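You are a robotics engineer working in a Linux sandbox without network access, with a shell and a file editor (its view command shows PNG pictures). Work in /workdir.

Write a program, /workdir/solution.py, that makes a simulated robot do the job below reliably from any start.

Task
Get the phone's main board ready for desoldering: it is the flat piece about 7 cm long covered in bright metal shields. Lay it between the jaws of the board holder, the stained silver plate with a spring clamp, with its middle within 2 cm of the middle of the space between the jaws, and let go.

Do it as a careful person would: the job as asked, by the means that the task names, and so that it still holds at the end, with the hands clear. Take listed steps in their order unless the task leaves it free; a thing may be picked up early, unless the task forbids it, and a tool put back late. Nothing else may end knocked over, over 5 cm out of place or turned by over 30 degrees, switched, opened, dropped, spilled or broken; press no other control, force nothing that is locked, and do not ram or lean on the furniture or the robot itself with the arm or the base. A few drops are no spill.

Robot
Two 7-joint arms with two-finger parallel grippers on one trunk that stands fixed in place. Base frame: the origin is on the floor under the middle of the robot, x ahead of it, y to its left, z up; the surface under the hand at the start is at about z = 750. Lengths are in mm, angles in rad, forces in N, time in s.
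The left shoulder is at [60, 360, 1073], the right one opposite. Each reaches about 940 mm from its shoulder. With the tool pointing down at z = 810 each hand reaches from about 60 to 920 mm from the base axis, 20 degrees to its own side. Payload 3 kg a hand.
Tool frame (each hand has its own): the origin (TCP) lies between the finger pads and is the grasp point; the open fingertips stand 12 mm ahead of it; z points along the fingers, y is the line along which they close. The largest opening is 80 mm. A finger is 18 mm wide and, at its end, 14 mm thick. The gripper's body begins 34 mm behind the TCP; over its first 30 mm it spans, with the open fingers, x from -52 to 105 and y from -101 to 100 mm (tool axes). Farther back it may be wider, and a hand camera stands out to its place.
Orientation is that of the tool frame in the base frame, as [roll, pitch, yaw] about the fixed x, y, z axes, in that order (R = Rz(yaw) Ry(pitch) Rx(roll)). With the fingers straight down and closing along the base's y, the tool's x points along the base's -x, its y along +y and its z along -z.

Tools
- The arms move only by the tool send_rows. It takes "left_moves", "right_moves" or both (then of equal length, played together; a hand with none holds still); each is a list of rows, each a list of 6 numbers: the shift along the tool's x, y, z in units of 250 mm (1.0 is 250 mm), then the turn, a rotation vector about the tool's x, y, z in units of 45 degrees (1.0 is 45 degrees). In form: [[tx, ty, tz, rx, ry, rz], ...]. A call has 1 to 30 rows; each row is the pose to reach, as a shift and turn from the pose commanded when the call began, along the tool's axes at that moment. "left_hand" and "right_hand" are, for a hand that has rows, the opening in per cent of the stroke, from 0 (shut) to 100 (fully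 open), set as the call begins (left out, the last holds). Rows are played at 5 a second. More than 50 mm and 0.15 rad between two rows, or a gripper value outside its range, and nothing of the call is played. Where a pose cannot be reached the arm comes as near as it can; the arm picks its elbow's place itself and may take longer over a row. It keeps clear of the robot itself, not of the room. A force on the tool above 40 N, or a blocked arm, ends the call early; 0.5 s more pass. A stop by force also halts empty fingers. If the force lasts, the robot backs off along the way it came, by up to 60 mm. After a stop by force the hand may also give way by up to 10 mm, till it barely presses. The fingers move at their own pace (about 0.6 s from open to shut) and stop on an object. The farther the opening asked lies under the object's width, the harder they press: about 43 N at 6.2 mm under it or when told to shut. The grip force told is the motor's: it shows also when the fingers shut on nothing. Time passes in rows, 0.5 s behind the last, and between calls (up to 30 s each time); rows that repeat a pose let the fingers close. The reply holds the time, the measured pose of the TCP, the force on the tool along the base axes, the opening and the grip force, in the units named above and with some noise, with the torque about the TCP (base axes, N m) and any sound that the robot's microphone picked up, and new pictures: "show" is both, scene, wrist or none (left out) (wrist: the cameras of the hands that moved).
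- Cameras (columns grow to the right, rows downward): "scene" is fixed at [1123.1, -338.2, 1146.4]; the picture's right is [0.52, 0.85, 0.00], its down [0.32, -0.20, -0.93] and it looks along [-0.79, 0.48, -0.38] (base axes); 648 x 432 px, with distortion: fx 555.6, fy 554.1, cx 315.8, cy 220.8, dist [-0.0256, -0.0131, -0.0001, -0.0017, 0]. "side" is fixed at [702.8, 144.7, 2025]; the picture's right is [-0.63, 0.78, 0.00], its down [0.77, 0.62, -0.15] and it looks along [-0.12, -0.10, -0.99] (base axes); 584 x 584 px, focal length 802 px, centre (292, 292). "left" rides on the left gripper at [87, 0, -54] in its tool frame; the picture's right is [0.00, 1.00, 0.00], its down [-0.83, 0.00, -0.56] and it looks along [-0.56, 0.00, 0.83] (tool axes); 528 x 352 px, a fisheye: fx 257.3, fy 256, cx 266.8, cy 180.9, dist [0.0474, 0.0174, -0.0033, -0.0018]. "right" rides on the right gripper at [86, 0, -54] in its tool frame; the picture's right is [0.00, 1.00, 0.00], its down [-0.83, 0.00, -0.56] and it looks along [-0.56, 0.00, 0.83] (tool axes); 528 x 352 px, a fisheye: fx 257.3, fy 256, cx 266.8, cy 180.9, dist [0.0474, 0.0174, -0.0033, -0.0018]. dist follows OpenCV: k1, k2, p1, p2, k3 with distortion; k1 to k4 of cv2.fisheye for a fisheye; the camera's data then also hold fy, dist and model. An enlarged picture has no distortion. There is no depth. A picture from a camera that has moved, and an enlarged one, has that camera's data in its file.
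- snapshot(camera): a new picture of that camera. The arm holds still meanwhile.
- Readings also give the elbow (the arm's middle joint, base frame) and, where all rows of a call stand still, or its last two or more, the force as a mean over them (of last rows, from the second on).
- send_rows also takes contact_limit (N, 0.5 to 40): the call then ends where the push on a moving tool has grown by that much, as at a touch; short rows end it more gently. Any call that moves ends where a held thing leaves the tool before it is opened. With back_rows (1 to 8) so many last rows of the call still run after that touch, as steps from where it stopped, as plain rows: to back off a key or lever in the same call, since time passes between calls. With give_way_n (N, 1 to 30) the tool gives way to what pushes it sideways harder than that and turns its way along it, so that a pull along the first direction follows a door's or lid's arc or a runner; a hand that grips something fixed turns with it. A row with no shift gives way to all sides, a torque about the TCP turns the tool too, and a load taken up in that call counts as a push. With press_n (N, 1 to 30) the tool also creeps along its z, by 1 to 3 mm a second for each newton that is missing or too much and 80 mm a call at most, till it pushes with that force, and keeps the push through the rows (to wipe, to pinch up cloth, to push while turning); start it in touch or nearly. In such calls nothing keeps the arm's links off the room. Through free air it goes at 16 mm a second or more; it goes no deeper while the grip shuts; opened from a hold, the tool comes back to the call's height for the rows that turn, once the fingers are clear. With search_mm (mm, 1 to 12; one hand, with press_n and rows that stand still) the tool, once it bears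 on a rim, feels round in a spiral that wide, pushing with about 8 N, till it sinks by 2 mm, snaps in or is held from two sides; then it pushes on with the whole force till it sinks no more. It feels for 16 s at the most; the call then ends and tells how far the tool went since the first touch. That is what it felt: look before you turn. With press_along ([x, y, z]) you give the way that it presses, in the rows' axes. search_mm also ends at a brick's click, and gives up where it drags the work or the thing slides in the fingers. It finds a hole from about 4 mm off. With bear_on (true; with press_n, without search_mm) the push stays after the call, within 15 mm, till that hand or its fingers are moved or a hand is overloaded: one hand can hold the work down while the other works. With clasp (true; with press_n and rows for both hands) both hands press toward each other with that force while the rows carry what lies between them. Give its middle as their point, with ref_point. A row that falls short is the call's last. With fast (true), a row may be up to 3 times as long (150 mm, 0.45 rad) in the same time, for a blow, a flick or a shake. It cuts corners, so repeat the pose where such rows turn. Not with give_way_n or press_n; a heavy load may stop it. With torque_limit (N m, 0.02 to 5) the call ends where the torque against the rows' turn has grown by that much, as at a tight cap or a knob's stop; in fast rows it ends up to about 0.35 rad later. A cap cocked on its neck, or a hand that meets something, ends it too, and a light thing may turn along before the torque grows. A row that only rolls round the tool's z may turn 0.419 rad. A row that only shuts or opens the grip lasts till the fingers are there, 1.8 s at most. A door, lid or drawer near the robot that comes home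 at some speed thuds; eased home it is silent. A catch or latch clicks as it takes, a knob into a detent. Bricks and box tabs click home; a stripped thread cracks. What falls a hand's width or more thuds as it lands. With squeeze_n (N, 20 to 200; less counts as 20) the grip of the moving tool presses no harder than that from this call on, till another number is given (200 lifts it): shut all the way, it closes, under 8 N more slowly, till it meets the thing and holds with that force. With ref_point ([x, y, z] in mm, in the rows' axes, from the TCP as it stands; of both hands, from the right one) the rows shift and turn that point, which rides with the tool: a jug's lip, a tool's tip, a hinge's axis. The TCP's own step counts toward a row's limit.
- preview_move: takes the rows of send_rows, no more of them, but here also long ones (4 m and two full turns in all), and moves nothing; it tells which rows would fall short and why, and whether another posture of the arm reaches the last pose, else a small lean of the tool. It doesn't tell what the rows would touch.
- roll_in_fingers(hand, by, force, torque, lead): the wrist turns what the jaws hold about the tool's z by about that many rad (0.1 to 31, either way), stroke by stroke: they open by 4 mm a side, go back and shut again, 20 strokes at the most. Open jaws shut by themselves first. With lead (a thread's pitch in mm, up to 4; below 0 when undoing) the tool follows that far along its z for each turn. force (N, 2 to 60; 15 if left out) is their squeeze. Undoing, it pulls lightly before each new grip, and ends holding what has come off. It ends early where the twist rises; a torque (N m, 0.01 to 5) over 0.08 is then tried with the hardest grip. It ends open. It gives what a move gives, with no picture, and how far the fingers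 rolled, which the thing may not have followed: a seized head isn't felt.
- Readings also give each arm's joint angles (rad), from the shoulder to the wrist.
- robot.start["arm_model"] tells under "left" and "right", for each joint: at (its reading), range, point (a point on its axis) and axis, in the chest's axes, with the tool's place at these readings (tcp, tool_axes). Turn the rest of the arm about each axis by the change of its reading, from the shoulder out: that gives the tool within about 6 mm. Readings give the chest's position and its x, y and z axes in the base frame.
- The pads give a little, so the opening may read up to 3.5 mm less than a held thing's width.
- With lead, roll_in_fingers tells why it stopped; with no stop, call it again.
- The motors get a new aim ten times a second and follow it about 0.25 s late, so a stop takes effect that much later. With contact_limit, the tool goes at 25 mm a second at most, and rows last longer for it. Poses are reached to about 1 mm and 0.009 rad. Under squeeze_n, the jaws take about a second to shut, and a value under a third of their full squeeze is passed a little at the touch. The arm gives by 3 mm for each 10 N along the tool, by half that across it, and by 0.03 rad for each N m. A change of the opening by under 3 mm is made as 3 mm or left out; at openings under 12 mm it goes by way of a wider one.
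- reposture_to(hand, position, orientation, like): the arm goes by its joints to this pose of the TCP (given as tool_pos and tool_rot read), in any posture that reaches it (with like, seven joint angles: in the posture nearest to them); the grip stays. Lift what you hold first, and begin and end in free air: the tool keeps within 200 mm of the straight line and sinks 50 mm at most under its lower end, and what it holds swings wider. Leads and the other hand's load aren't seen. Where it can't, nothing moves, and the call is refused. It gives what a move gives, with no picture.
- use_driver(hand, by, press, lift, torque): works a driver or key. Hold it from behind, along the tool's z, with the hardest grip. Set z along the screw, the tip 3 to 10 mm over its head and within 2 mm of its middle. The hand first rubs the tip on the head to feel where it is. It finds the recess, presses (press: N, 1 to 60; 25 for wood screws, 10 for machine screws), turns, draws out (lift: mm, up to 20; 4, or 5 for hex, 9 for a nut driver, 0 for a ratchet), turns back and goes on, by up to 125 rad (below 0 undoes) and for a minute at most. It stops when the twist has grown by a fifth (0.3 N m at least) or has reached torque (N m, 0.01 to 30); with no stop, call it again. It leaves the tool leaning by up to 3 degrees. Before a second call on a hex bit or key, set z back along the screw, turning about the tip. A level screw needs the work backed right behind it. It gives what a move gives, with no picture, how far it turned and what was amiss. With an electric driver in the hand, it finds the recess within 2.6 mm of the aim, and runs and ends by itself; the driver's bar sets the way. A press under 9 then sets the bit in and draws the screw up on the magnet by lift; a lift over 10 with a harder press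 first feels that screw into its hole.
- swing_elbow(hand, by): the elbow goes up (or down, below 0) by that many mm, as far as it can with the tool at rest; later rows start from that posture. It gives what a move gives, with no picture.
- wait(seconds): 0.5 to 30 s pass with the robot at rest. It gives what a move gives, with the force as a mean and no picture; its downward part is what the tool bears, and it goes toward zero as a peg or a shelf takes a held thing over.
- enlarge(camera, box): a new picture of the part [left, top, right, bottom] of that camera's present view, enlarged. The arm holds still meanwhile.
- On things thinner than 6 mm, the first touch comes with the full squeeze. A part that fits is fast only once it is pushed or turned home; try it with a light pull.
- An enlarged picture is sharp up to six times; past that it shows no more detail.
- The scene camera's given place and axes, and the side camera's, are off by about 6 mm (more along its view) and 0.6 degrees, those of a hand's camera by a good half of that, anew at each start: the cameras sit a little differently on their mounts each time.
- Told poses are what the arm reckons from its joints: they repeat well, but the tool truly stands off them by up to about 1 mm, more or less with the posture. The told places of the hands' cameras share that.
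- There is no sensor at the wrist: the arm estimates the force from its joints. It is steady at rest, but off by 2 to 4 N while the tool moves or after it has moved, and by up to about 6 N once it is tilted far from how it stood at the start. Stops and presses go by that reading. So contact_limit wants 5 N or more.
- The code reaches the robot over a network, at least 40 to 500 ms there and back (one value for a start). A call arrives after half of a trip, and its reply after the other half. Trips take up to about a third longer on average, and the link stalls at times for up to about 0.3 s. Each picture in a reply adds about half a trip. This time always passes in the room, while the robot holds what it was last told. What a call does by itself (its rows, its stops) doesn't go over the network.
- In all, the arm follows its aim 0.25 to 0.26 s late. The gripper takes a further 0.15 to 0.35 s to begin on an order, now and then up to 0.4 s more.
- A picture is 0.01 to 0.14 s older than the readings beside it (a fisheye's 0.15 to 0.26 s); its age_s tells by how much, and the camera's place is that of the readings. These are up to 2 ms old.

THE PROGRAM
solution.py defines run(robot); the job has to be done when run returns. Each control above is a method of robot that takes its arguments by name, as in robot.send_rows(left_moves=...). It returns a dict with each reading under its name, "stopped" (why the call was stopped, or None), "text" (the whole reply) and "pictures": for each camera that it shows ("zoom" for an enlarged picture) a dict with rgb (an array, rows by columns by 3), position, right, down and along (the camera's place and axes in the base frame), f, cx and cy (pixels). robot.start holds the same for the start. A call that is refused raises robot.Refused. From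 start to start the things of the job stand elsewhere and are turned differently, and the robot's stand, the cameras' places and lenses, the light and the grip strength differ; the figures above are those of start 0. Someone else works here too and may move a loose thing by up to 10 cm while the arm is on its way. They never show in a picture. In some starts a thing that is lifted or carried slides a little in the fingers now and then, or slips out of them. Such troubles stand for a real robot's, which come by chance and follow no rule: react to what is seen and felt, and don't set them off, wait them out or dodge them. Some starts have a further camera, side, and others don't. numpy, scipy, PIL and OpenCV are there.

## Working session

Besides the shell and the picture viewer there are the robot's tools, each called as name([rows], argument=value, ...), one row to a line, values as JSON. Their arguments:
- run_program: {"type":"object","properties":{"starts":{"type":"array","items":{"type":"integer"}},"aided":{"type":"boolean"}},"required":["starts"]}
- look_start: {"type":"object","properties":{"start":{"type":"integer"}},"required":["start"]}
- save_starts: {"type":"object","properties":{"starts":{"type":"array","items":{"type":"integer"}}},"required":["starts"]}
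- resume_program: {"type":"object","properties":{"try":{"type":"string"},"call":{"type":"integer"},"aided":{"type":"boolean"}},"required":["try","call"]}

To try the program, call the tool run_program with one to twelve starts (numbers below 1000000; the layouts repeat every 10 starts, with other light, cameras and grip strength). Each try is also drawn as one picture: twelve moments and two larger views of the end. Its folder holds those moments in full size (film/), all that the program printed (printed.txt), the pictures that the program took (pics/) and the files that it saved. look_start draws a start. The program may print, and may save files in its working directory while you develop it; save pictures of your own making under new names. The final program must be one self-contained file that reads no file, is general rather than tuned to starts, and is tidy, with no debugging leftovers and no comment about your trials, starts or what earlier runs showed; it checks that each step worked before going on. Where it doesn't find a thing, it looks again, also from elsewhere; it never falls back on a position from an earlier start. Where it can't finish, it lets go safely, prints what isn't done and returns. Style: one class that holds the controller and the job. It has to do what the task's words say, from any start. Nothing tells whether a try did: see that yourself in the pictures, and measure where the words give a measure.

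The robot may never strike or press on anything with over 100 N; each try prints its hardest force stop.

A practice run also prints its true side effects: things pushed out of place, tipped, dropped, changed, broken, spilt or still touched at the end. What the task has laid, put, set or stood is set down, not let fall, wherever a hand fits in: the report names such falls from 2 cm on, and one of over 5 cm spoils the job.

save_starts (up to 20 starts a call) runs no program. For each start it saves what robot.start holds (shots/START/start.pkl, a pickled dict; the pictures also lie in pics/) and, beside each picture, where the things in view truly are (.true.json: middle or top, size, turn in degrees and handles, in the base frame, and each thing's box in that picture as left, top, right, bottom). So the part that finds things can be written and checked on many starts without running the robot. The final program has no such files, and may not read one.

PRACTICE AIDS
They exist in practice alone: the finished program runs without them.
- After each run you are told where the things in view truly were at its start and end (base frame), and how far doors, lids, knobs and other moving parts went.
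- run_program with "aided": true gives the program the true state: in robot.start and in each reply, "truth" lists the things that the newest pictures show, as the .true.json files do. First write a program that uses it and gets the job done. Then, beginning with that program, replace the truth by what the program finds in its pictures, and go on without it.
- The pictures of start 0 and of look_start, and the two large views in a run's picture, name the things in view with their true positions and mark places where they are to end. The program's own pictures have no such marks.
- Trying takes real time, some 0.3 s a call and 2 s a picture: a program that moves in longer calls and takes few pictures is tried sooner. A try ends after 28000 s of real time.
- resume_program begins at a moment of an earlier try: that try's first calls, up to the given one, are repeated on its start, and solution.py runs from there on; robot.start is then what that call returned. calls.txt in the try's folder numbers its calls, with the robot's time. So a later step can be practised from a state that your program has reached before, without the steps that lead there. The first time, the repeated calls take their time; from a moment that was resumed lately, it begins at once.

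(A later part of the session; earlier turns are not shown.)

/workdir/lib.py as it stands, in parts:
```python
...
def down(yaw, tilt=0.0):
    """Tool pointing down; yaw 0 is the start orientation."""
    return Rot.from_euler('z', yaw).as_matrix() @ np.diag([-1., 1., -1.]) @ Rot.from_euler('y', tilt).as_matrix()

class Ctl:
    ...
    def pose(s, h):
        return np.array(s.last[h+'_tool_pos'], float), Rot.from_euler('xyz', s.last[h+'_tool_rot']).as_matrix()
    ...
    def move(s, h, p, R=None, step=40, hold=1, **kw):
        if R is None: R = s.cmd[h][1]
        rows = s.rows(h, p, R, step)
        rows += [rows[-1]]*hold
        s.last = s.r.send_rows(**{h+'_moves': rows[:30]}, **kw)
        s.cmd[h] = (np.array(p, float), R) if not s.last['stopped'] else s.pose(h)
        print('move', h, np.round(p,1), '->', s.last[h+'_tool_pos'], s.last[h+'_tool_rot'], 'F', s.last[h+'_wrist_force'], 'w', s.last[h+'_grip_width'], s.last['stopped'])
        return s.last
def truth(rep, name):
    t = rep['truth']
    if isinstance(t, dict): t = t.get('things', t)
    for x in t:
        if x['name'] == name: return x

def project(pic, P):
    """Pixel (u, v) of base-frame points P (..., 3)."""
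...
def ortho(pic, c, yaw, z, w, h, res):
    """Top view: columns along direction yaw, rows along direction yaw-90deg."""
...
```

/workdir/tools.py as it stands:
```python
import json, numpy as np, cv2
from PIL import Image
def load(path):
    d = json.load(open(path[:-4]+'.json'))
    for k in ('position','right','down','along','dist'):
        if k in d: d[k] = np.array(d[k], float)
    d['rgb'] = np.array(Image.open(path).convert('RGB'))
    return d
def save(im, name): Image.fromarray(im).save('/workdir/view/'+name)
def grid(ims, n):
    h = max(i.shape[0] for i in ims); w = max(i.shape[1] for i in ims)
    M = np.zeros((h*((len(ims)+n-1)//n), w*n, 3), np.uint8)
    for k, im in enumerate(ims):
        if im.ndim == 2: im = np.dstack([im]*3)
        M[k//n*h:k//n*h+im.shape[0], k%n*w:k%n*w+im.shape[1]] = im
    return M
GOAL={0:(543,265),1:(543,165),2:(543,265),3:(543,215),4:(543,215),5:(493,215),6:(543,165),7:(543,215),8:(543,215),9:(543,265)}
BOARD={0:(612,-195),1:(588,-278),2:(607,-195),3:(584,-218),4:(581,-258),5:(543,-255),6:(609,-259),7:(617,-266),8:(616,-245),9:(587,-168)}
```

View /workdir/view/h.png

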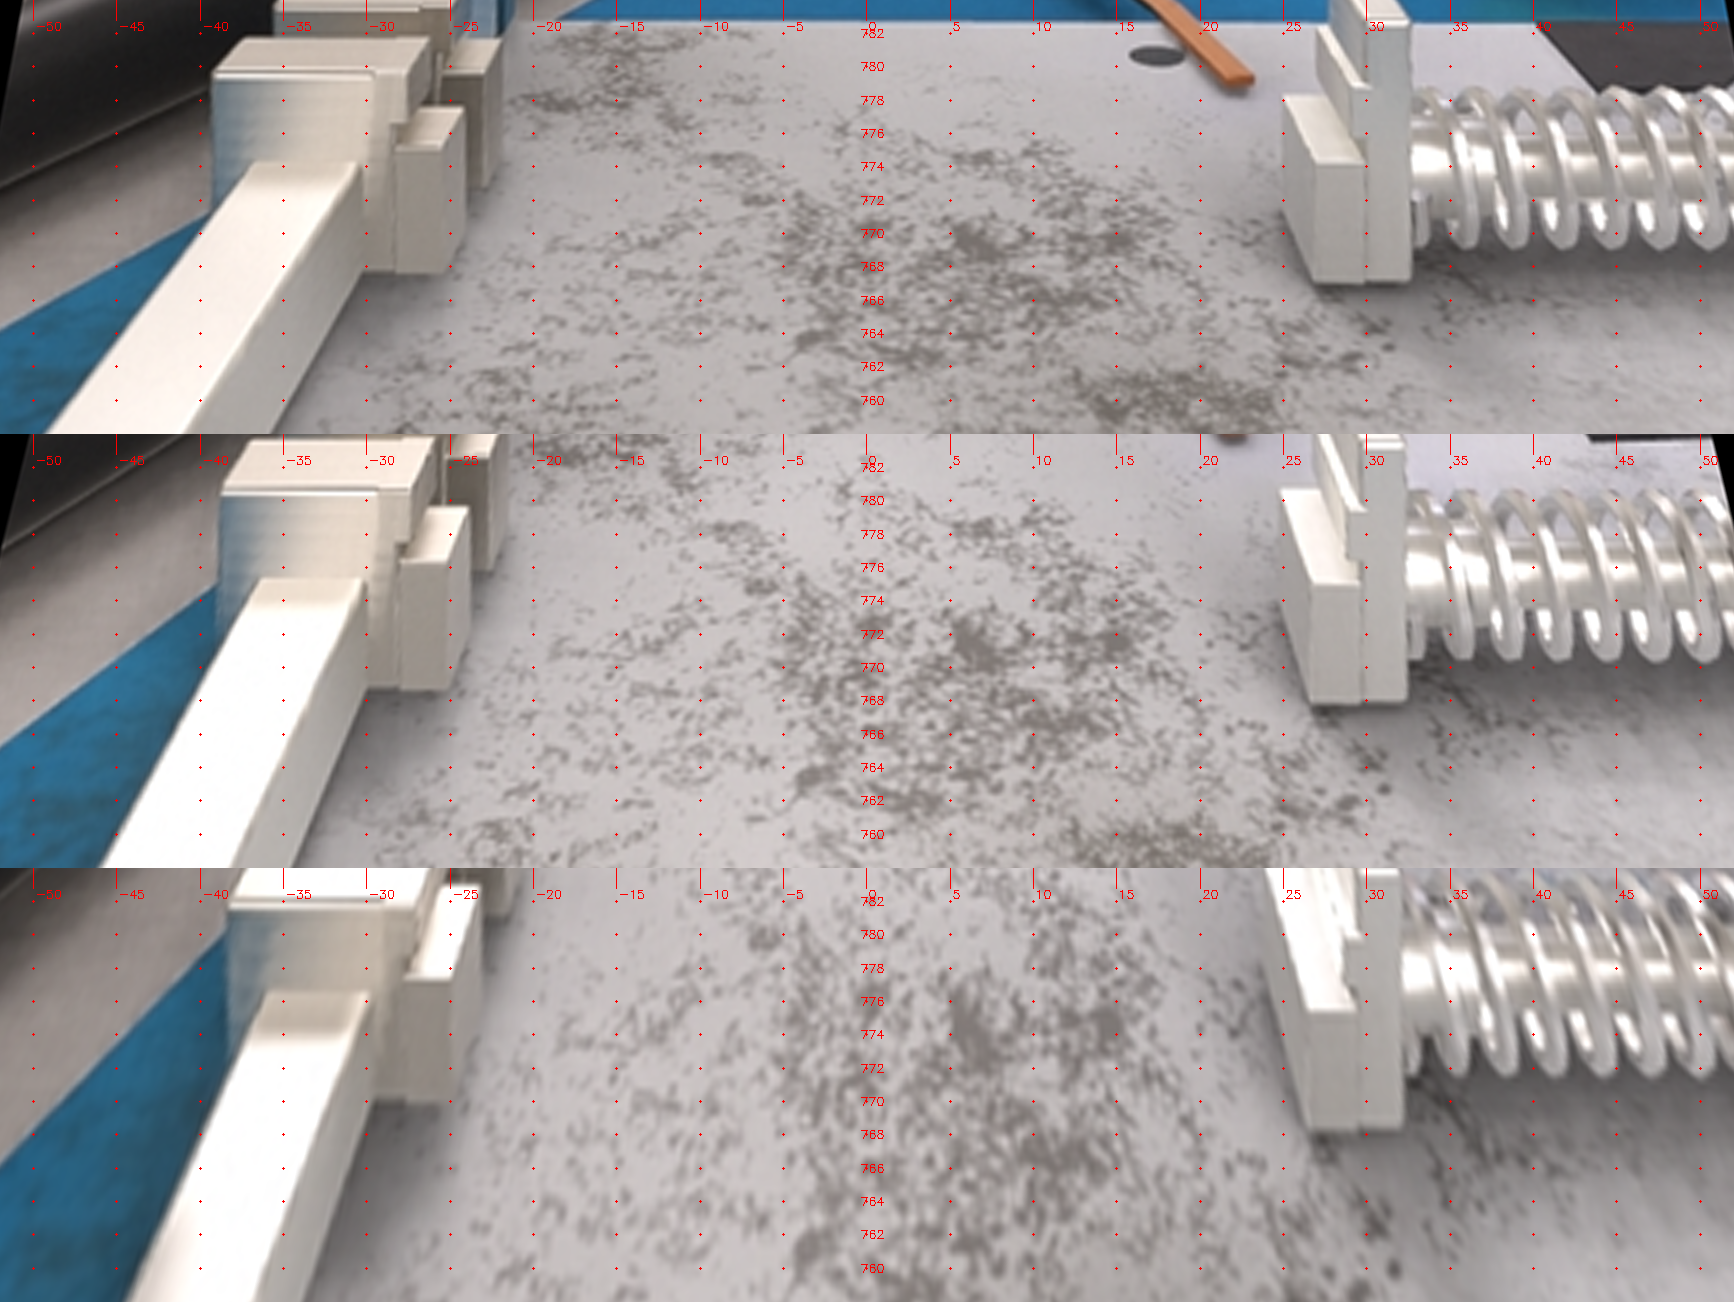

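```bash
cd /workdir; cat > body.py <<'EOF'
def zoom_on(robot, c, h, P, rad):
    pic = c.last['pictures'][h]
    uv = project(pic, P); d = np.linalg.norm(P - pic['position'])
    r = rad/d*257
    box = [max(0,uv[0]-r), max(0,uv[1]-r), min(528,uv[0]+r), min(352,uv[1]+r)]
    return robot.enlarge(camera=h, box=[int(b) for b in box])
def park(c):
    c.move('right', [520, -260, 960], down(0))
    p = c.cmd['left'][0]
    c.move('left', [p[0], 90, p[2]])
    c.move('left', [290, 90, 1000])
    c.move('left', [290, 300, 1000])
def short(t): return t and {k:t[k] for k in ('centre','yaw','tilt','now','foot_top_z') if k in t}
def run(robot):
    c = Ctl(robot)
    g = np.array(truth(robot.start, 'holder jaws')['top'])
    ax = np.array([.899,.438,0])
    park(c)
    c.move('right', g + [-30, -120, 100], down(np.radians(26)), right_hand=0)
    c.move('right', g + [0,0,40], show='wrist')
    c.move('right', g + ax*8 + [0,0,13.5], step=10, contact_limit=6)
    for d in (14,16,18,20,22,24,26):
        c.move('right', g + ax*d + [0,0,13.5], step=1, hold=4, show='both', contact_limit=10)
        print(d, short(truth(c.last,'holder jaw')), short(truth(c.last,'board holder')))
    c.move('right', g + ax*8 + [0,0,13.5], step=3, hold=4, show='both')
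    print(short(truth(c.last,'holder jaw')), short(truth(c.last,'board holder')))
    c.move('right', g + [0,0,50], show='wrist')
EOF
cat lib.py body.py > solution.py
```

```text
(no output)
```

run_program(starts=[3], aided=true)

```text
start 3: the program ran to its end; ended at 41 s after 16 calls; force stops 0; side effects: none; picture: runs/005_start3/film.png
truly, at the start (base frame, mm): phone main board middle [584.0, -218.0, 754.0], turned -90.0 degrees; holder jaws top [543.0, 215.0, 772.0], turned -64.0 degrees; focus knob middle [661.0, 324.0, 965.0], turned to -0.2 degrees (shut -300.0, open 300.0); ring light thumbscrew middle [538.0, 357.0, 971.0], turned to -0.0 degrees (shut 0.0, open 360.0); zoom knob middle [522.0, 377.0, 997.0], turned to 0.0 degrees (shut 0.0, open 270.0); microscope head middle [562.0, 400.0, 1048.0], slid to -0.0 (shut -20.0, open 20.0); ring light switch middle [630.0, 438.0, 1023.0], turned to 44.0 degrees (shut 0.0, open 44.0); holder jaw middle [569.0, 228.0, 771.0], slid to -3.0 (shut -3.0, open 8.0); board holder middle [560.0, 223.0, 769.0], turned -64.0 degrees; glue tube cap middle [666.0, 226.0, 776.0], turned 174.0 degrees; black screwdriver middle [644.0, 234.0, 768.0], turned -174.0 degrees; copper wick end middle [550.0, 256.0, 765.0], turned to 0.0 degrees (shut -60.0, open 60.0); copper wick middle middle [540.0, 269.0, 764.0], turned to 0.2 degrees (shut -60.0, open 60.0); copper wick root middle [528.0, 281.0, 763.0], turned to 2.2 degrees (shut -60.0, open 60.0); alcohol bottle cap middle [697.0, 12.0, 868.0], turned -138.0 degrees; solder paste jar middle [566.0, 320.0, 775.0], turned 10.0 degrees
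truly, at the end (base frame, mm): phone main board middle [584.0, -218.0, 754.0], turned -90.0 degrees; holder jaws top [548.0, 217.0, 772.0], turned -64.0 degrees; board holder middle [564.0, 225.0, 769.0], turned -64.0 degrees; holder jaw middle [573.0, 230.0, 771.0], slid to -3.0 (shut -3.0, open 8.0); copper wick end middle [550.0, 256.0, 765.0], turned to 0.0 degrees (shut -60.0, open 60.0); copper wick middle middle [540.0, 269.0, 764.0], turned to 0.2 degrees (shut -60.0, open 60.0); copper wick root middle [528.0, 281.0, 763.0], turned to 2.2 degrees (shut -60.0, open 60.0); soldering iron middle [471.0, 255.0, 764.0], turned 180.0 degrees; solder wick spool middle [511.0, 305.0, 764.0], turned -90.0 degrees; black screwdriver middle [644.0, 234.0, 768.0], turned -174.0 degrees; solder paste jar middle [566.0, 320.0, 775.0], turned 10.0 degrees; solder offcut middle [534.0, 104.0, 753.0], turned -90.0 degrees; glue tube cap middle [666.0, 226.0, 776.0], turned 174.0 degrees; crumpled tissue middle [600.0, 90.0, 760.0]; paste jar lid middle [635.0, 319.0, 764.0], turned -90.0 degrees; glue tube middle [672.0, 285.0, 772.0], turned 174.0 degrees
truly, parts that move: focus knob turns from -300 (shut) to 300 (open) degrees: -0.2 at the start, -0.2 to -0.2 on the way, -0.2 at the end; ring light thumbscrew turns from 0 (shut) to 360 (open) degrees: -0 at the start, -0 to -0 on the way, -0 at the end; zoom knob turns from 0 (shut) to 270 (open) degrees: 0 at the start, 0 to 0 on the way, 0 at the end; microscope head slides from -20 (shut) to 20 (open) mm: -0 at the start, -0 to -0 on the way, -0 at the end; ring light switch turns from 0 (shut) to 44 (open) degrees: 44 at the start, 44 to 44 on the way, 44 at the end; holder jaw slides from -3 (shut) to 8 (open)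 mm: -3 at the start, -3 to 0.1 on the way, -3 at the end; copper wick end turns from -60 (shut) to 60 (open) degrees: 0 at the start, 0 to 0 on the way, 0 at the end; copper wick middle turns from -60 (shut) to 60 (open) degrees: 0.2 at the start, 0.2 to 0.2 on the way, 0.2 at the end
 [290.3, 300.4, 999.6] [-3.14, -0.002, 3.14] F [0.7, 0.9, 0.3] w 79.9 None
move right [513.  95. 872.] -> [512.6, 95.7, 872.2] [-3.14, -0.003, -2.69] F [-0.2, 2.4, 0.0] w 0.0 None
move right [543. 215. 812.] -> [542.3, 214.6, 812.1] [-3.14, -0.003, -2.692] F [1.5, 0.7, -1.8] w 0.0 None
move right [550.2 218.5 785.5] -> [550.6, 218.6, 786.2] [3.142, -0.002, -2.692] F [0.0, -0.1, 0.1] w 0.0 None
move right [555.6 221.1 785.5] -> [555.5, 221.2, 785.4] [3.142, -0.002, -2.692] F [-0.5, -0.1, 1.1] w 0.0 None
14 {'centre': [569.0, 228.0, 771.0], 'now': -3.0} {'centre': [560.0, 223.0, 769.0], 'yaw': -64.0, 'tilt': 0, 'foot_top_z': [760.0, 778.0]}
move right [557.4 222.  785.5] -> [557.6, 222.0, 785.7] [3.142, -0.002, -2.692] F [-0.2, 1.0, -0.6] w 0.0 None
16 {'centre': [569.0, 228.0, 771.0], 'now': -3.0} {'centre': [560.0, 223.0, 769.0], 'yaw': -64.0, 'tilt': 0, 'foot_top_z': [760.0, 778.0]}
move right [559.2 222.9 785.5] -> [559.4, 222.9, 785.7] [3.142, -0.002, -2.692] F [-1.8, 1.5, -1.6] w 0.0 None
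18 {'centre': [569.0, 228.0, 771.0], 'now': -2.9} {'centre': [560.0, 223.0, 769.0], 'yaw': -64.0, 'tilt': 0, 'foot_top_z': [760.0, 778.0]}
move right [561.  223.8 785.5] -> [561.2, 223.4, 785.7] [3.142, -0.002, -2.692] F [-1.5, -0.2, -1.3] w 0.0 None
20 {'centre': [571.0, 228.0, 771.0], 'now': -1.4} {'centre': [560.0, 223.0, 769.0], 'yaw': -64.0, 'tilt': 0, 'foot_top_z': [760.0, 778.0]}
move right [562.8 224.6 785.5] -> [562.8, 224.4, 785.7] [3.142, -0.003, -2.692] F [-3.0, 0.1, -0.7] w 0.0 None
22 {'centre': [572.0, 229.0, 771.0], 'now': -0.3} {'centre': [561.0, 224.0, 769.0], 'yaw': -64.0, 'tilt': 0, 'foot_top_z': [760.0, 778.0]}
move right [564.6 225.5 785.5] -> [564.6, 225.4, 785.9] [3.142, -0.003, -2.692] F [-2.6, -0.6, 0.1] w 0.0 None
24 {'centre': [574.0, 230.0, 771.0], 'now': 0.1} {'centre': [562.0, 224.0, 769.0], 'yaw': -64.0, 'tilt': 0, 'foot_top_z': [760.0, 778.0]}
move right [566.4 226.4 785.5] -> [566.4, 226.2, 786.0] [3.142, -0.003, -2.692] F [-1.1, 1.0, 0.5] w 0.0 None
26 {'centre': [576.0, 231.0, 771.0], 'now': -0.2} {'centre': [564.0, 225.0, 769.0], 'yaw': -64.0, 'tilt': 0, 'foot_top_z': [760.0, 778.0]}
move right [550.2 218.5 785.5] -> [550.4, 218.9, 786.1] [3.142, -0.002, -2.692] F [0.2, 0.3, -0.8] w 0.0 None
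{'centre': [573.0, 230.0, 771.0], 'now': -3.0} {'centre': [564.0, 225.0, 769.0], 'yaw': -64.0, 'tilt': 0, 'foot_top_z': [760.0, 778.0]}
move right [543. 215. 822.] -> [543.2, 215.3, 822.0] [3.142, -0.002, -2.692] F [0.9, -0.5, -2.8] w 0.0 None
```

```bash
cd /workdir; cat > ba.py <<'EOF'
from tools import *; from lib import *
from scipy.optimize import least_squares
import pickle
pics=[load(f'runs/004_start1/pics/{n}_zoom.png') for n in ('009','011','014','016','018')]
g=np.array([543,165,0.]); yaw=np.radians(26); ax=np.array([np.cos(yaw),np.sin(yaw),0]); lat=np.array([-ax[1],ax[0],0])
res=0.15
def fix(p,x):
    C=np.stack([p['right'],p['down'],p['along']],1)
    q=dict(p); q['position']=p['position']+C@x[:3]; C2=C@Rot.from_rotvec(x[3:6]).as_matrix()
    q['right'],q['down'],q['along']=C2.T; return q
def match(x,z):
    O=[cv2.cvtColor(ortho(fix(p,x),g,yaw,z,120,100,res),cv2.COLOR_RGB2GRAY).astype(np.float32) for p in pics]
    obs=[]
    for a,b in [(-18,-28),(-18,28),(0,0),(8,-18),(-10,10),(-12,-10),(10,12),(12,-2),(21,-34),(-5,-25),(-20,15)]:
        u=int(400+a/res); v=int(333-b/res); T=O[0][v-45:v+45,u-45:u+45]; row=[]
        for k,o in enumerate(O):
            m=cv2.matchTemplate(o[max(0,v-110):v+110,u-110:u+110],T,cv2.TM_CCOEFF_NORMED); _,s,_,l=cv2.minMaxLoc(m)
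            uu=l[0]+u-110+45; vv=l[1]+max(0,v-110)+45
            P=g+ax*(uu-400)*res-lat*(vv-333)*res+[0,0,z]
            if s>0.55: row.append((k,project(fix(pics[k],x),P)))
        obs.append(((a,b),row))
    return obs
x=np.zeros(6); z=765.
for it in range(3):
    obs=match(x,z)
    def f(v):
        r=[]
        Q=[fix(p,v[:6]) for p in pics]
        for i,(ab,row) in enumerate(obs):
            P=g+ax*v[7+2*i]+lat*v[8+2*i]+[0,0,v[6]]
            for k,uv in row: r+=list(project(Q[k],P)-uv)
        return np.r_[r,v[:3]/3,v[3:6]/0.006]
    s=least_squares(f,np.r_[x,z,np.ravel([o[0] for o in obs])],loss='soft_l1'); x=s.x[:6]; z=s.x[6]
    print(x.round(4),z,np.std(s.fun),[len(o[1]) for o in obs])
Q=[fix(p,x) for p in pics]; pickle.dump(Q,open('Q.pkl','wb'))
def vert(pic,off,res=0.05):
    u=np.arange(-44,44,res); v=np.arange(781,762,-res)
    P=g+off*lat+u[None,:,None]*ax+v[:,None,None]*np.array([0,0,1.])
    uv=project(pic,P).astype(np.float32)
    im=cv2.remap(pic['rgb'],uv[...,0],uv[...,1],cv2.INTER_CUBIC)
    for x in range(-44,45,2):
        c=int((x+44)/res); cv2.line(im,(c,0),(c,10),(255,0,0),1); cv2.putText(im,str(x),(c-8,22),0,.35,(255,0,0))
        for z in range(762,782,2): cv2.circle(im,(c,int((781-z)/res)),1,(255,0,0),-1)
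    for z in range(762,782,2): cv2.putText(im,str(z),(860,int((781-z)/res)+4),0,.4,(255,0,0))
    return im
save(grid([vert(Q[4],-5),vert(Q[3],-5),vert(Q[2],-5)],1),'h.png')
save(grid([ortho(Q[k],g+ax*20,yaw,zz,150,110,0.2) for zz in (z,776.5) for k in (0,2)],2),'b.png')
EOF
python ba.py
```

```text
[-0.8305 -0.5147  0.4964  0.0042  0.0114 -0.0103] 764.8590677443664 3.2572340462152614 [5, 5, 5, 5, 5, 5, 5, 5, 5, 5, 5]
[-0.7215 -0.5849  0.2313  0.0042  0.0109 -0.008 ] 764.7953930389847 3.0360404346344847 [5, 5, 5, 5, 5, 5, 5, 5, 5, 5, 5]
[-0.9101 -0.5689  0.2701  0.0041  0.012  -0.01  ] 764.8322982300082 3.056085051340503 [5, 5, 5, 5, 5, 5, 5, 5, 5, 5, 5]
```

View /workdir/view/h.png

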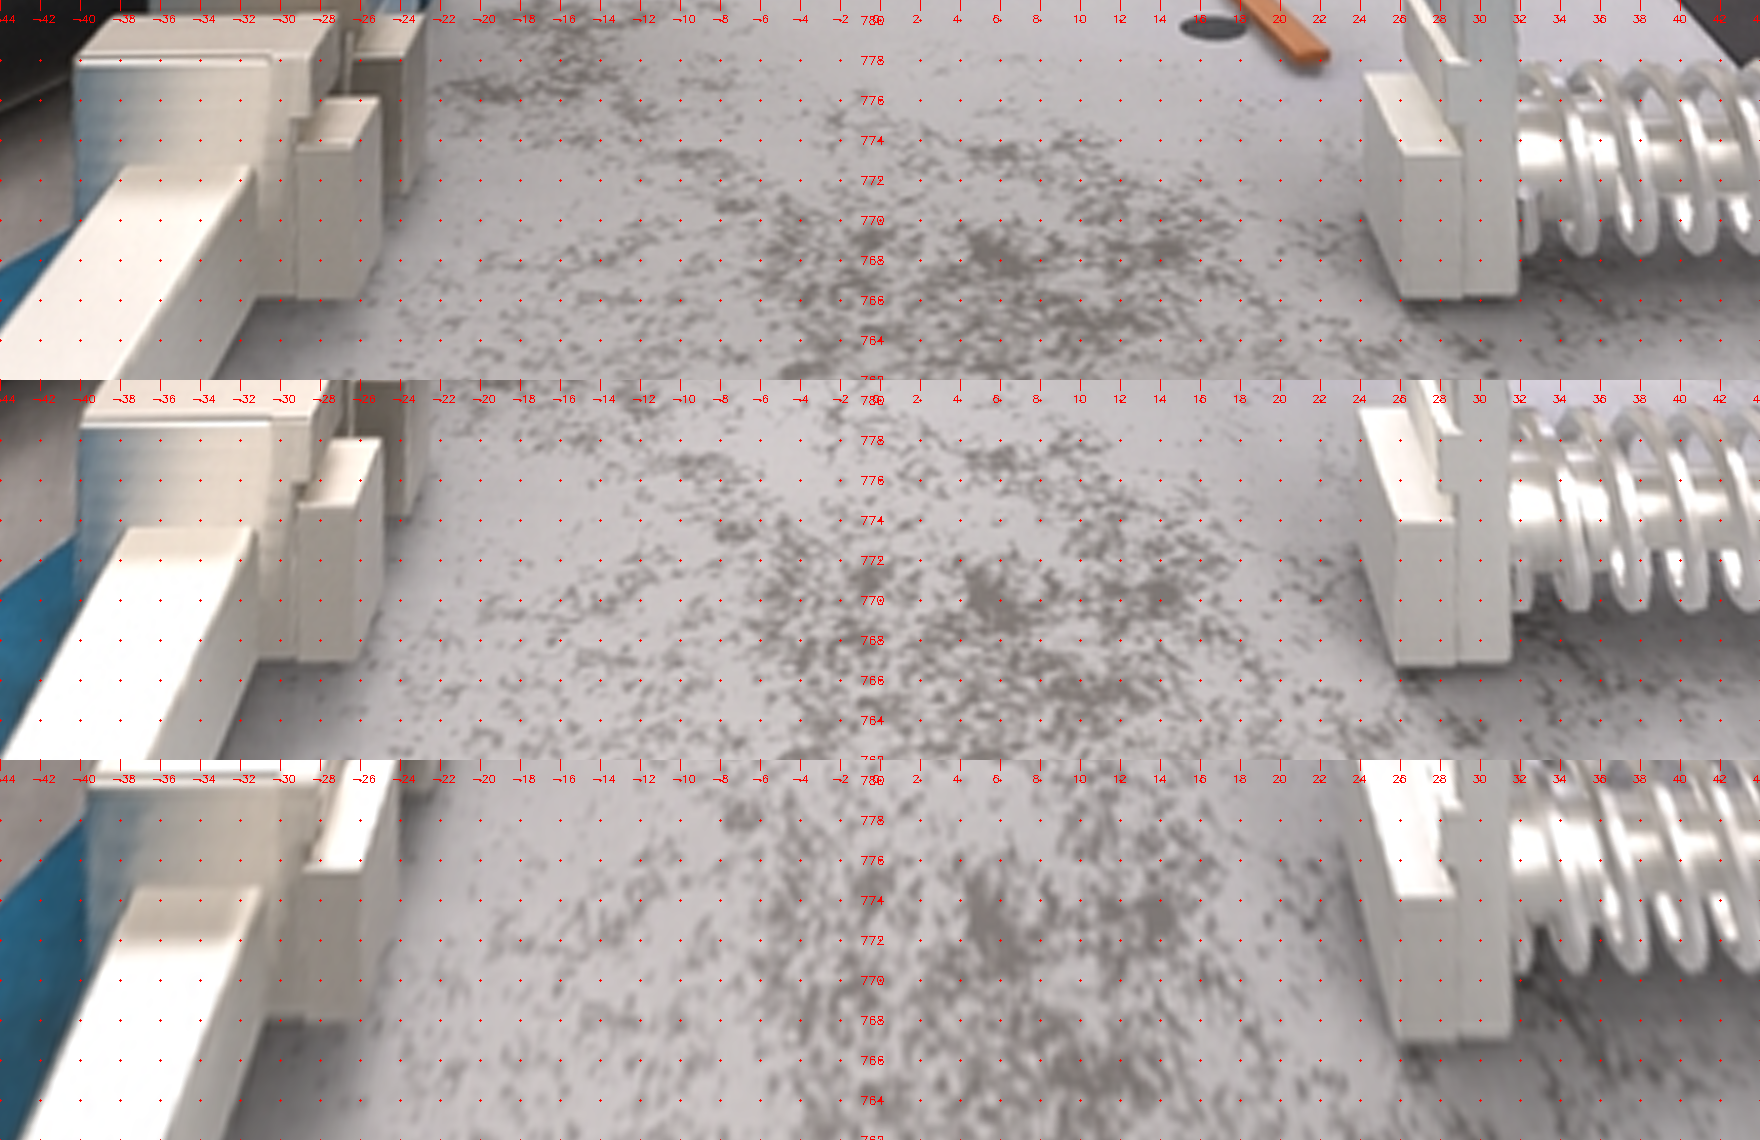

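View /workdir/view/b.png

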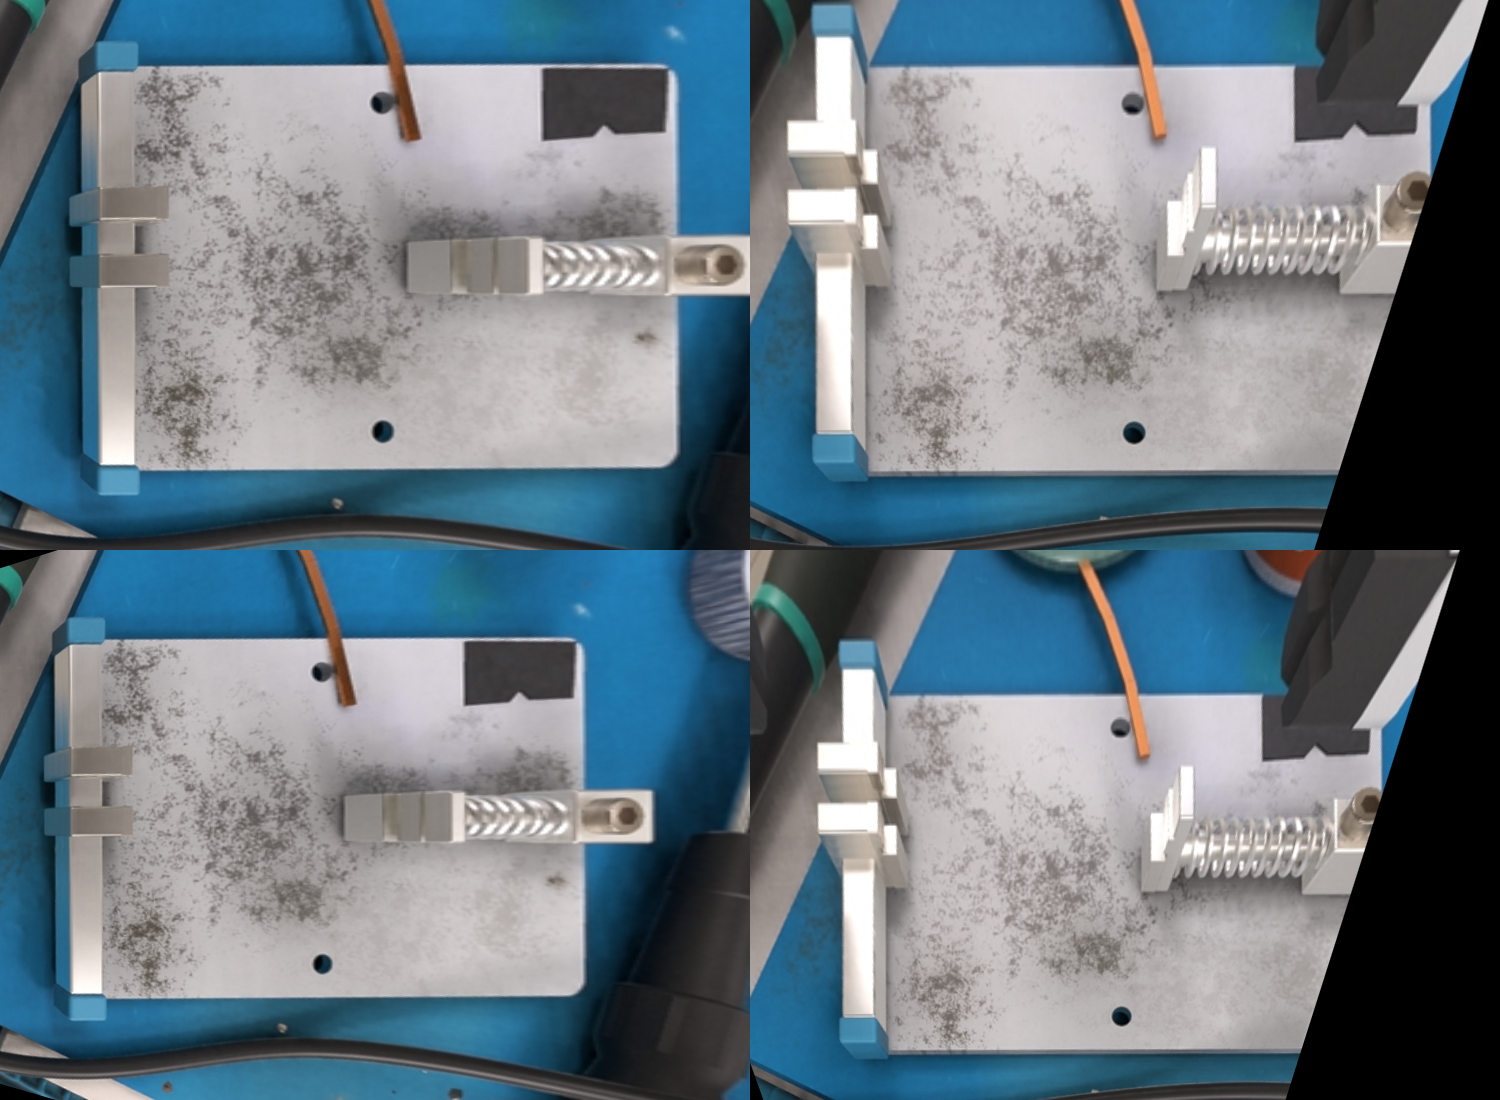

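```bash
cd /workdir; cat >> lib.py <<'EOF'
def zoom_on(robot, c, h, P, rad):
    pic = c.last['pictures'][h]
    uv = project(pic, P); d = np.linalg.norm(P - pic['position'])
    r = rad/d*257
    box = [max(0,uv[0]-r), max(0,uv[1]-r), min(528,uv[0]+r), min(352,uv[1]+r)]
    return robot.enlarge(camera=h, box=[int(b) for b in box])
def park(c):
    c.move('right', [520, -260, 960], down(0))
    p = c.cmd['left'][0]
    c.move('left', [p[0], 90, p[2]])
    c.move('left', [290, 90, 1000])
    c.move('left', [290, 300, 1000])
def short(t): return t and {k:t[k] for k in ('centre','yaw','tilt','now','foot_top_z') if k in t}
def state(c, tag=''): print('  ##', tag, *[short(truth(c.last,n)) for n in ('phone main board','holder jaw','board holder')])
def unit(a): return np.array([np.cos(a), np.sin(a), 0.])
EOF
cat > body.py <<'EOF'
def run(robot):
    c = Ctl(robot)
    g = np.array(truth(robot.start, 'holder jaws')['top'])
    park(c)
    c.move('right', [540, -220, 880], show='wrist')
    old = None
    for k in range(4):
        t = truth(c.last, 'phone main board'); b = np.array(t['centre']); a = np.radians(t['yaw']+90)
        if old is not None and np.linalg.norm(old-b) < 1: break
        old = b
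        p = b + unit(a)*2.5
        c.move('right', p + [0,0,60], down(a), right_hand=75)
        c.move('right', p + [0,0,20], down(a), show='wrist', hold=3)
    c.move('right', p + [0,0,6], step=2, contact_limit=5, show='wrist')
    p = c.pose('right')[0]
    c.move('right', p + [0,0,0.3], hold=2)
    r = c.move('right', c.cmd['right'][0], hold=8, right_hand=0, show='wrist'); print(r['right_grasp_force']); state(c)
    if r['right_grip_width'] < 20: return
    c.move('right', p + [0,0,15], step=5, show='both'); state(c); zoom_on(robot, c, 'right', p, 50)
    if c.last['right_grip_width'] < 20: return
    c.move('right', p + [0,0,50], step=20)
    yaw = np.radians(26); ax = unit(yaw); lat = unit(yaw+np.pi/2)
    c.move('right', [490,-100,816], down(yaw), step=25, show='wrist'); state(c)
    c.move('right', [g[0]-30,g[1]-80,816], step=25, show='wrist'); state(c)
    c.move('right', [g[0],g[1],805], step=25, show='wrist'); state(c)
    zoom_on(robot, c, 'right', g, 60)
EOF
cat lib.py body.py > solution.py
```

```text
(no output)
```

run_program(starts=[3], aided=true)

```text
start 3: the program ran to its end; ended at 35 s after 17 calls; force stops 0; side effects: main board is still touched; picture: runs/006_start3/film.png
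truly, at the start (base frame, mm): phone main board middle [584.0, -218.0, 754.0], turned -90.0 degrees; holder jaws top [543.0, 215.0, 772.0], turned -64.0 degrees; focus knob middle [661.0, 324.0, 965.0], turned to -0.2 degrees (shut -300.0, open 300.0); ring light thumbscrew middle [538.0, 357.0, 971.0], turned to -0.0 degrees (shut 0.0, open 360.0); zoom knob middle [522.0, 377.0, 997.0], turned to 0.0 degrees (shut 0.0, open 270.0); microscope head middle [562.0, 400.0, 1048.0], slid to -0.0 (shut -20.0, open 20.0); ring light switch middle [630.0, 438.0, 1023.0], turned to 44.0 degrees (shut 0.0, open 44.0); holder jaw middle [569.0, 228.0, 771.0], slid to -3.0 (shut -3.0, open 8.0); board holder middle [560.0, 223.0, 769.0], turned -64.0 degrees; glue tube cap middle [666.0, 226.0, 776.0], turned 174.0 degrees; black screwdriver middle [644.0, 234.0, 768.0], turned -174.0 degrees; copper wick end middle [550.0, 256.0, 765.0], turned to 0.0 degrees (shut -60.0, open 60.0); copper wick middle middle [540.0, 269.0, 764.0], turned to 0.2 degrees (shut -60.0, open 60.0); copper wick root middle [528.0, 281.0, 763.0], turned to 2.2 degrees (shut -60.0, open 60.0); alcohol bottle cap middle [697.0, 12.0, 868.0], turned -138.0 degrees; solder paste jar middle [566.0, 320.0, 775.0], turned 10.0 degrees
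truly, at the end (base frame, mm): phone main board middle [541.0, 213.0, 795.0], turned -64.0 degrees; holder jaws top [543.0, 215.0, 772.0], turned -64.0 degrees; board holder middle [560.0, 223.0, 769.0], turned -64.0 degrees; holder jaw middle [569.0, 228.0, 771.0], slid to -3.0 (shut -3.0, open 8.0); copper wick end middle [550.0, 256.0, 765.0], turned to 0.0 degrees (shut -60.0, open 60.0); copper wick middle middle [540.0, 269.0, 764.0], turned to 0.2 degrees (shut -60.0, open 60.0); copper wick root middle [528.0, 281.0, 763.0], turned to 2.2 degrees (shut -60.0, open 60.0); soldering iron middle [471.0, 255.0, 764.0], turned 180.0 degrees; solder wick spool middle [511.0, 305.0, 764.0], turned -90.0 degrees; black screwdriver middle [644.0, 234.0, 768.0], turned -174.0 degrees; solder paste jar middle [566.0, 320.0, 775.0], turned 10.0 degrees; solder offcut middle [534.0, 104.0, 753.0], turned -90.0 degrees; glue tube cap middle [666.0, 226.0, 776.0], turned 174.0 degrees; crumpled tissue middle [600.0, 90.0, 760.0]; paste jar lid middle [635.0, 319.0, 764.0], turned -90.0 degrees; soldering iron cord middle [491.0, 145.0, 687.0]
truly, parts that move: focus knob turns from -300 (shut) to 300 (open) degrees: -0.2 at the start, -0.2 to -0.2 on the way, -0.2 at the end; ring light thumbscrew turns from 0 (shut) to 360 (open) degrees: -0 at the start, -0 to -0 on the way, -0 at the end; zoom knob turns from 0 (shut) to 270 (open) degrees: 0 at the start, 0 to 0 on the way, 0 at the end; microscope head slides from -20 (shut) to 20 (open) mm: -0 at the start, -0 to -0 on the way, -0 at the end; ring light switch turns from 0 (shut) to 44 (open) degrees: 44 at the start, 44 to 44 on the way, 44 at the end; holder jaw slides from -3 (shut) to 8 (open) mm: -3 at the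 start, -3 to -3 on the way, -3 at the end; copper wick end turns from -60 (shut) to 60 (open) degrees: 0 at the start, 0 to 0 on the way, 0 at the end; copper wick middle turns from -60 (shut) to 60 (open) degrees: 0.2 at the start, 0.2 to 0.2 on the way, 0.2 at the end
 1.1, -0.1] w 79.9 None
move left [ 579.3   90.  1025. ] -> [579.3, 90.1, 1024.9] [3.14, -0.002, 3.14] F [-0.5, -0.8, -0.2] w 79.9 None
move left [ 290   90 1000] -> [290.4, 90.0, 999.7] [3.142, 0.0, 3.141] F [0.8, -0.2, -0.6] w 79.9 None
move left [ 290  300 1000] -> [289.9, 300.3, 1000.2] [-3.14, -0.002, 3.14] F [0.7, 1.2, 0.3] w 79.9 None
move right [ 540 -220  880] -> [539.9, -220.3, 879.5] [3.142, 0.0, -3.14] F [-0.8, 0.1, 1.0] w 79.9 None
move right [ 586.5 -218.   814. ] -> [586.3, -218.0, 813.9] [3.142, 0.0, -3.14] F [0.6, 0.6, -0.3] w 59.8 None
move right [ 586.5 -218.   774. ] -> [586.4, -217.8, 774.2] [3.142, 0.0, -3.14] F [1.5, 0.9, -1.6] w 59.8 None
move right [ 586.5 -218.   760. ] -> [586.6, -217.7, 765.2] [3.142, 0.0, 3.142] F [0.6, -0.3, -1.1] w 59.8 stopped in row 7 (right hand): the force on the tool changed by as much as was asked; the commanded pose now lies on the row's line, as far along as the tool got
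move right [ 586.6 -217.7  765.5] -> [586.7, -217.7, 765.2] [3.142, 0.0, -3.14] F [0.6, -0.3, -1.1] w 59.8 None
move right [ 586.6 -217.7  765.5] -> [586.8, -217.7, 765.2] [3.142, 0.0, -3.14] F [0.2, -0.2, -0.8] w 38.1 None
44.3
  ##  {'centre': [584.0, -218.0, 755.0], 'yaw': -90.0, 'tilt': 0, 'foot_top_z': [753.0, 757.0]} None None
move right [ 586.6 -217.7  780.2] -> [586.8, -217.7, 780.5] [3.142, 0.0, 3.142] F [0.2, -0.9, -1.1] w 38.1 None
  ##  {'centre': [584.0, -218.0, 770.0], 'yaw': -90.0, 'tilt': 0, 'foot_top_z': [769.0, 772.0]} None None
move right [ 586.6 -217.7  815.2] -> [586.3, -218.1, 815.0] [3.142, 0.0, -3.14] F [1.7, 0.3, -2.7] w 38.1 None
move right [ 490 -100  816] -> [490.0, -100.0, 816.2] [-3.141, 0.002, -2.689] F [0.7, 0.6, -1.2] w 38.1 None
  ##  {'centre': [488.0, -102.0, 806.0], 'yaw': -64.0, 'tilt': 1, 'foot_top_z': [804.0, 807.0]} None None
move right [513. 135. 816.] -> [512.9, 134.7, 816.0] [-3.141, 0.002, -2.691] F [0.5, -0.9, -0.4] w 38.1 None
  ##  {'centre': [511.0, 133.0, 806.0], 'yaw': -64.0, 'tilt': 1, 'foot_top_z': [804.0, 807.0]} {'centre': [569.0, 228.0, 771.0], 'now': -3.0} {'centre': [560.0, 223.0, 769.0], 'yaw': -64.0, 'tilt': 0, 'foot_top_z': [760.0, 778.0]}
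move right [543. 215. 805.] -> [543.1, 214.6, 805.0] [-3.141, 0.002, -2.691] F [-0.2, -2.4, -0.6] w 38.1 None
  ##  {'centre': [541.0, 213.0, 795.0], 'yaw': -64.0, 'tilt': 1, 'foot_top_z': [793.0, 797.0]} {'centre': [569.0, 228.0, 771.0], 'now': -3.0} {'centre': [560.0, 223.0, 769.0], 'yaw': -64.0, 'tilt': 0, 'foot_top_z': [760.0, 778.0]}
```

```bash
cd /workdir; cat > body.py <<'EOF'
def run(robot):
    c = Ctl(robot)
    g = np.array([543., 215, 0])
    yaw = np.radians(26); ax = unit(yaw); lat = unit(yaw+np.pi/2)
    E = np.array([-28.5, 0, 11.7])
    def go(x, z, tilt, tag, **kw):
        R = down(yaw, np.radians(tilt))
        kw.setdefault('step', 1.5); kw.setdefault('hold', 3)
        c.move('right', g + ax*x - lat*5 + [0,0,z] - R@E, R, show='both', **kw); state(c, tag)
    go(22, 785, 6, 'above', step=5)
    go(22, 774, 6, 'low')
    go(27.5, 774, 6, 'touch')
    go(27.5, 770.5, 6, 'press')
    go(30, 770.5, 6, 'push')
    go(33, 770.5, 6, 'push')
    go(33, 770.5, 3, 'level')
    go(33, 771, 0, 'level')
    go(31, 771.3, 0, 'back')
    go(31, 771.3, 0, 'open', right_hand=62, hold=5)
    go(31, 810, 0, 'up', step=5)
    zoom_on(robot, c, 'right', g+[0,0,772], 50)
    c.move('right', g + [10, -20, 820], down(np.radians(116), -0.5), show='wrist'); zoom_on(robot, c, 'right', g+[0,0,772], 42); state(c)
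EOF
cat lib.py body.py > solution.py
```

```text
(no output)
```

resume_program(try="006_start3", call=16, aided=true)

```text
start 3: the program ran to its end; ended at 69 s after 14 calls; force stops 0; side effects: none; picture: runs/007_start3/film.png
truly, at the start (base frame, mm): phone main board middle [584.0, -218.0, 754.0], turned -90.0 degrees; holder jaws top [543.0, 215.0, 772.0], turned -64.0 degrees; focus knob middle [661.0, 324.0, 965.0], turned to -0.2 degrees (shut -300.0, open 300.0); ring light thumbscrew middle [538.0, 357.0, 971.0], turned to -0.0 degrees (shut 0.0, open 360.0); zoom knob middle [522.0, 377.0, 997.0], turned to 0.0 degrees (shut 0.0, open 270.0); microscope head middle [562.0, 400.0, 1048.0], slid to -0.0 (shut -20.0, open 20.0); ring light switch middle [630.0, 438.0, 1023.0], turned to 44.0 degrees (shut 0.0, open 44.0); holder jaw middle [569.0, 228.0, 771.0], slid to -3.0 (shut -3.0, open 8.0); board holder middle [560.0, 223.0, 769.0], turned -64.0 degrees; glue tube cap middle [666.0, 226.0, 776.0], turned 174.0 degrees; black screwdriver middle [644.0, 234.0, 768.0], turned -174.0 degrees; copper wick end middle [550.0, 256.0, 765.0], turned to 0.0 degrees (shut -60.0, open 60.0); copper wick middle middle [540.0, 269.0, 764.0], turned to 0.2 degrees (shut -60.0, open 60.0); copper wick root middle [528.0, 281.0, 763.0], turned to 2.2 degrees (shut -60.0, open 60.0); alcohol bottle cap middle [697.0, 12.0, 868.0], turned -138.0 degrees; solder paste jar middle [566.0, 320.0, 775.0], turned 10.0 degrees
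truly, at the end (base frame, mm): phone main board middle [546.0, 210.0, 774.0], turned -64.0 degrees; holder jaws top [543.0, 215.0, 772.0], turned -64.0 degrees; board holder middle [560.0, 223.0, 769.0], turned -64.0 degrees; holder jaw middle [572.0, 229.0, 771.0], slid to 0.1 (shut -3.0, open 8.0); copper wick end middle [550.0, 256.0, 765.0], turned to 0.0 degrees (shut -60.0, open 60.0); copper wick middle middle [540.0, 269.0, 764.0], turned to 0.2 degrees (shut -60.0, open 60.0); copper wick root middle [528.0, 281.0, 763.0], turned to 2.2 degrees (shut -60.0, open 60.0); black screwdriver middle [644.0, 234.0, 768.0], turned -174.0 degrees; soldering iron middle [471.0, 255.0, 764.0], turned 180.0 degrees; solder offcut middle [534.0, 104.0, 753.0], turned -90.0 degrees; glue tube cap middle [666.0, 226.0, 776.0], turned 174.0 degrees; crumpled tissue middle [600.0, 90.0, 760.0]; solder wick spool middle [511.0, 305.0, 764.0], turned -90.0 degrees; solder paste jar middle [566.0, 320.0, 775.0], turned 10.0 degrees; toothbrush middle [525.0, 67.0, 758.0], turned 129.0 degrees; charging socket middle [667.0, 117.0, 754.0], turned -90.0 degrees
truly, parts that move: focus knob turns from -300 (shut) to 300 (open) degrees: -0.2 at the start, -0.2 to -0.2 on the way, -0.2 at the end; ring light thumbscrew turns from 0 (shut) to 360 (open) degrees: -0 at the start, -0 to -0 on the way, -0 at the end; zoom knob turns from 0 (shut) to 270 (open) degrees: 0 at the start, 0 to 0 on the way, 0 at the end; microscope head slides from -20 (shut) to 20 (open) mm: -0 at the start, -0 to -0 on the way, -0 at the end; ring light switch turns from 0 (shut) to 44 (open) degrees: 44 at the start, 44 to 44 on the way, 44 at the end; holder jaw slides from -3 (shut) to 8 (open)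 mm: -3 at the start, -3 to 1.7 on the way, 0.1 at the end; copper wick end turns from -60 (shut) to 60 (open) degrees: 0 at the start, 0 to 0 on the way, 0 at the end; copper wick middle turns from -60 (shut) to 60 (open) degrees: 0.2 at the start, 0.2 to 0.2 on the way, 0.2 at the end
re': [560.0, 223.0, 769.0], 'yaw': -64.0, 'tilt': 0, 'foot_top_z': [760.0, 778.0]}
move right [550.5 213.1 785.1] -> [550.3, 213.5, 786.4] [-3.141, -0.101, -2.684] F [-0.5, -2.6, 1.4] w 38.1 None
  ## push {'centre': [547.0, 211.0, 776.0], 'yaw': -64.0, 'tilt': 6, 'foot_top_z': [772.0, 781.0]} {'centre': [573.0, 230.0, 771.0], 'now': 1.7} {'centre': [560.0, 223.0, 769.0], 'yaw': -64.0, 'tilt': 0, 'foot_top_z': [760.0, 778.0]}
move right [549.8 212.8 783.7] -> [549.5, 213.4, 785.1] [3.14, -0.054, -2.684] F [-2.8, -1.0, 3.0] w 38.1 None
  ## level {'centre': [547.0, 211.0, 775.0], 'yaw': -64.0, 'tilt': 3, 'foot_top_z': [772.0, 778.0]} {'centre': [573.0, 230.0, 771.0], 'now': 1.5} {'centre': [560.0, 223.0, 769.0], 'yaw': -64.0, 'tilt': 0, 'foot_top_z': [760.0, 778.0]}
move right [549.2 212.5 782.7] -> [549.1, 213.0, 783.7] [-3.14, -0.003, -2.683] F [-2.5, -1.8, 3.8] w 38.1 None
  ## level {'centre': [547.0, 211.0, 774.0], 'yaw': -64.0, 'tilt': 1, 'foot_top_z': [772.0, 775.0]} {'centre': [573.0, 230.0, 771.0], 'now': 1.5} {'centre': [560.0, 223.0, 769.0], 'yaw': -64.0, 'tilt': 0, 'foot_top_z': [760.0, 778.0]}
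move right [547.4 211.6 783. ] -> [547.8, 212.1, 784.0] [-3.138, -0.004, -2.684] F [0.2, -1.7, -0.1] w 38.1 None
  ## back {'centre': [546.0, 210.0, 774.0], 'yaw': -64.0, 'tilt': 1, 'foot_top_z': [772.0, 775.0]} {'centre': [572.0, 229.0, 771.0], 'now': 0.2} {'centre': [560.0, 223.0, 769.0], 'yaw': -64.0, 'tilt': 0, 'foot_top_z': [760.0, 778.0]}
move right [547.4 211.6 783. ] -> [547.8, 212.2, 784.0] [-3.138, -0.004, -2.684] F [0.8, -0.6, -0.7] w 49.3 None
  ## open {'centre': [546.0, 210.0, 774.0], 'yaw': -64.0, 'tilt': 0, 'foot_top_z': [772.0, 775.0]} {'centre': [572.0, 229.0, 771.0], 'now': 0.1} {'centre': [560.0, 223.0, 769.0], 'yaw': -64.0, 'tilt': 0, 'foot_top_z': [760.0, 778.0]}
move right [547.4 211.6 821.7] -> [547.9, 212.3, 822.0] [-3.138, -0.004, -2.684] F [-1.3, 0.1, -1.0] w 49.3 None
  ## up {'centre': [546.0, 210.0, 774.0], 'yaw': -64.0, 'tilt': 0, 'foot_top_z': [772.0, 775.0]} {'centre': [572.0, 229.0, 771.0], 'now': 0.1} {'centre': [560.0, 223.0, 769.0], 'yaw': -64.0, 'tilt': 0, 'foot_top_z': [760.0, 778.0]}
move right [553. 195. 820.] -> [553.7, 195.0, 820.3] [3.136, 0.501, -1.119] F [2.0, -0.1, -1.3] w 49.3 None
  ##  {'centre': [546.0, 210.0, 774.0], 'yaw': -64.0, 'tilt': 0, 'foot_top_z': [772.0, 775.0]} {'centre': [572.0, 229.0, 771.0], 'now': 0.1} {'centre': [560.0, 223.0, 769.0], 'yaw': -64.0, 'tilt': 0, 'foot_top_z': [760.0, 778.0]}
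```

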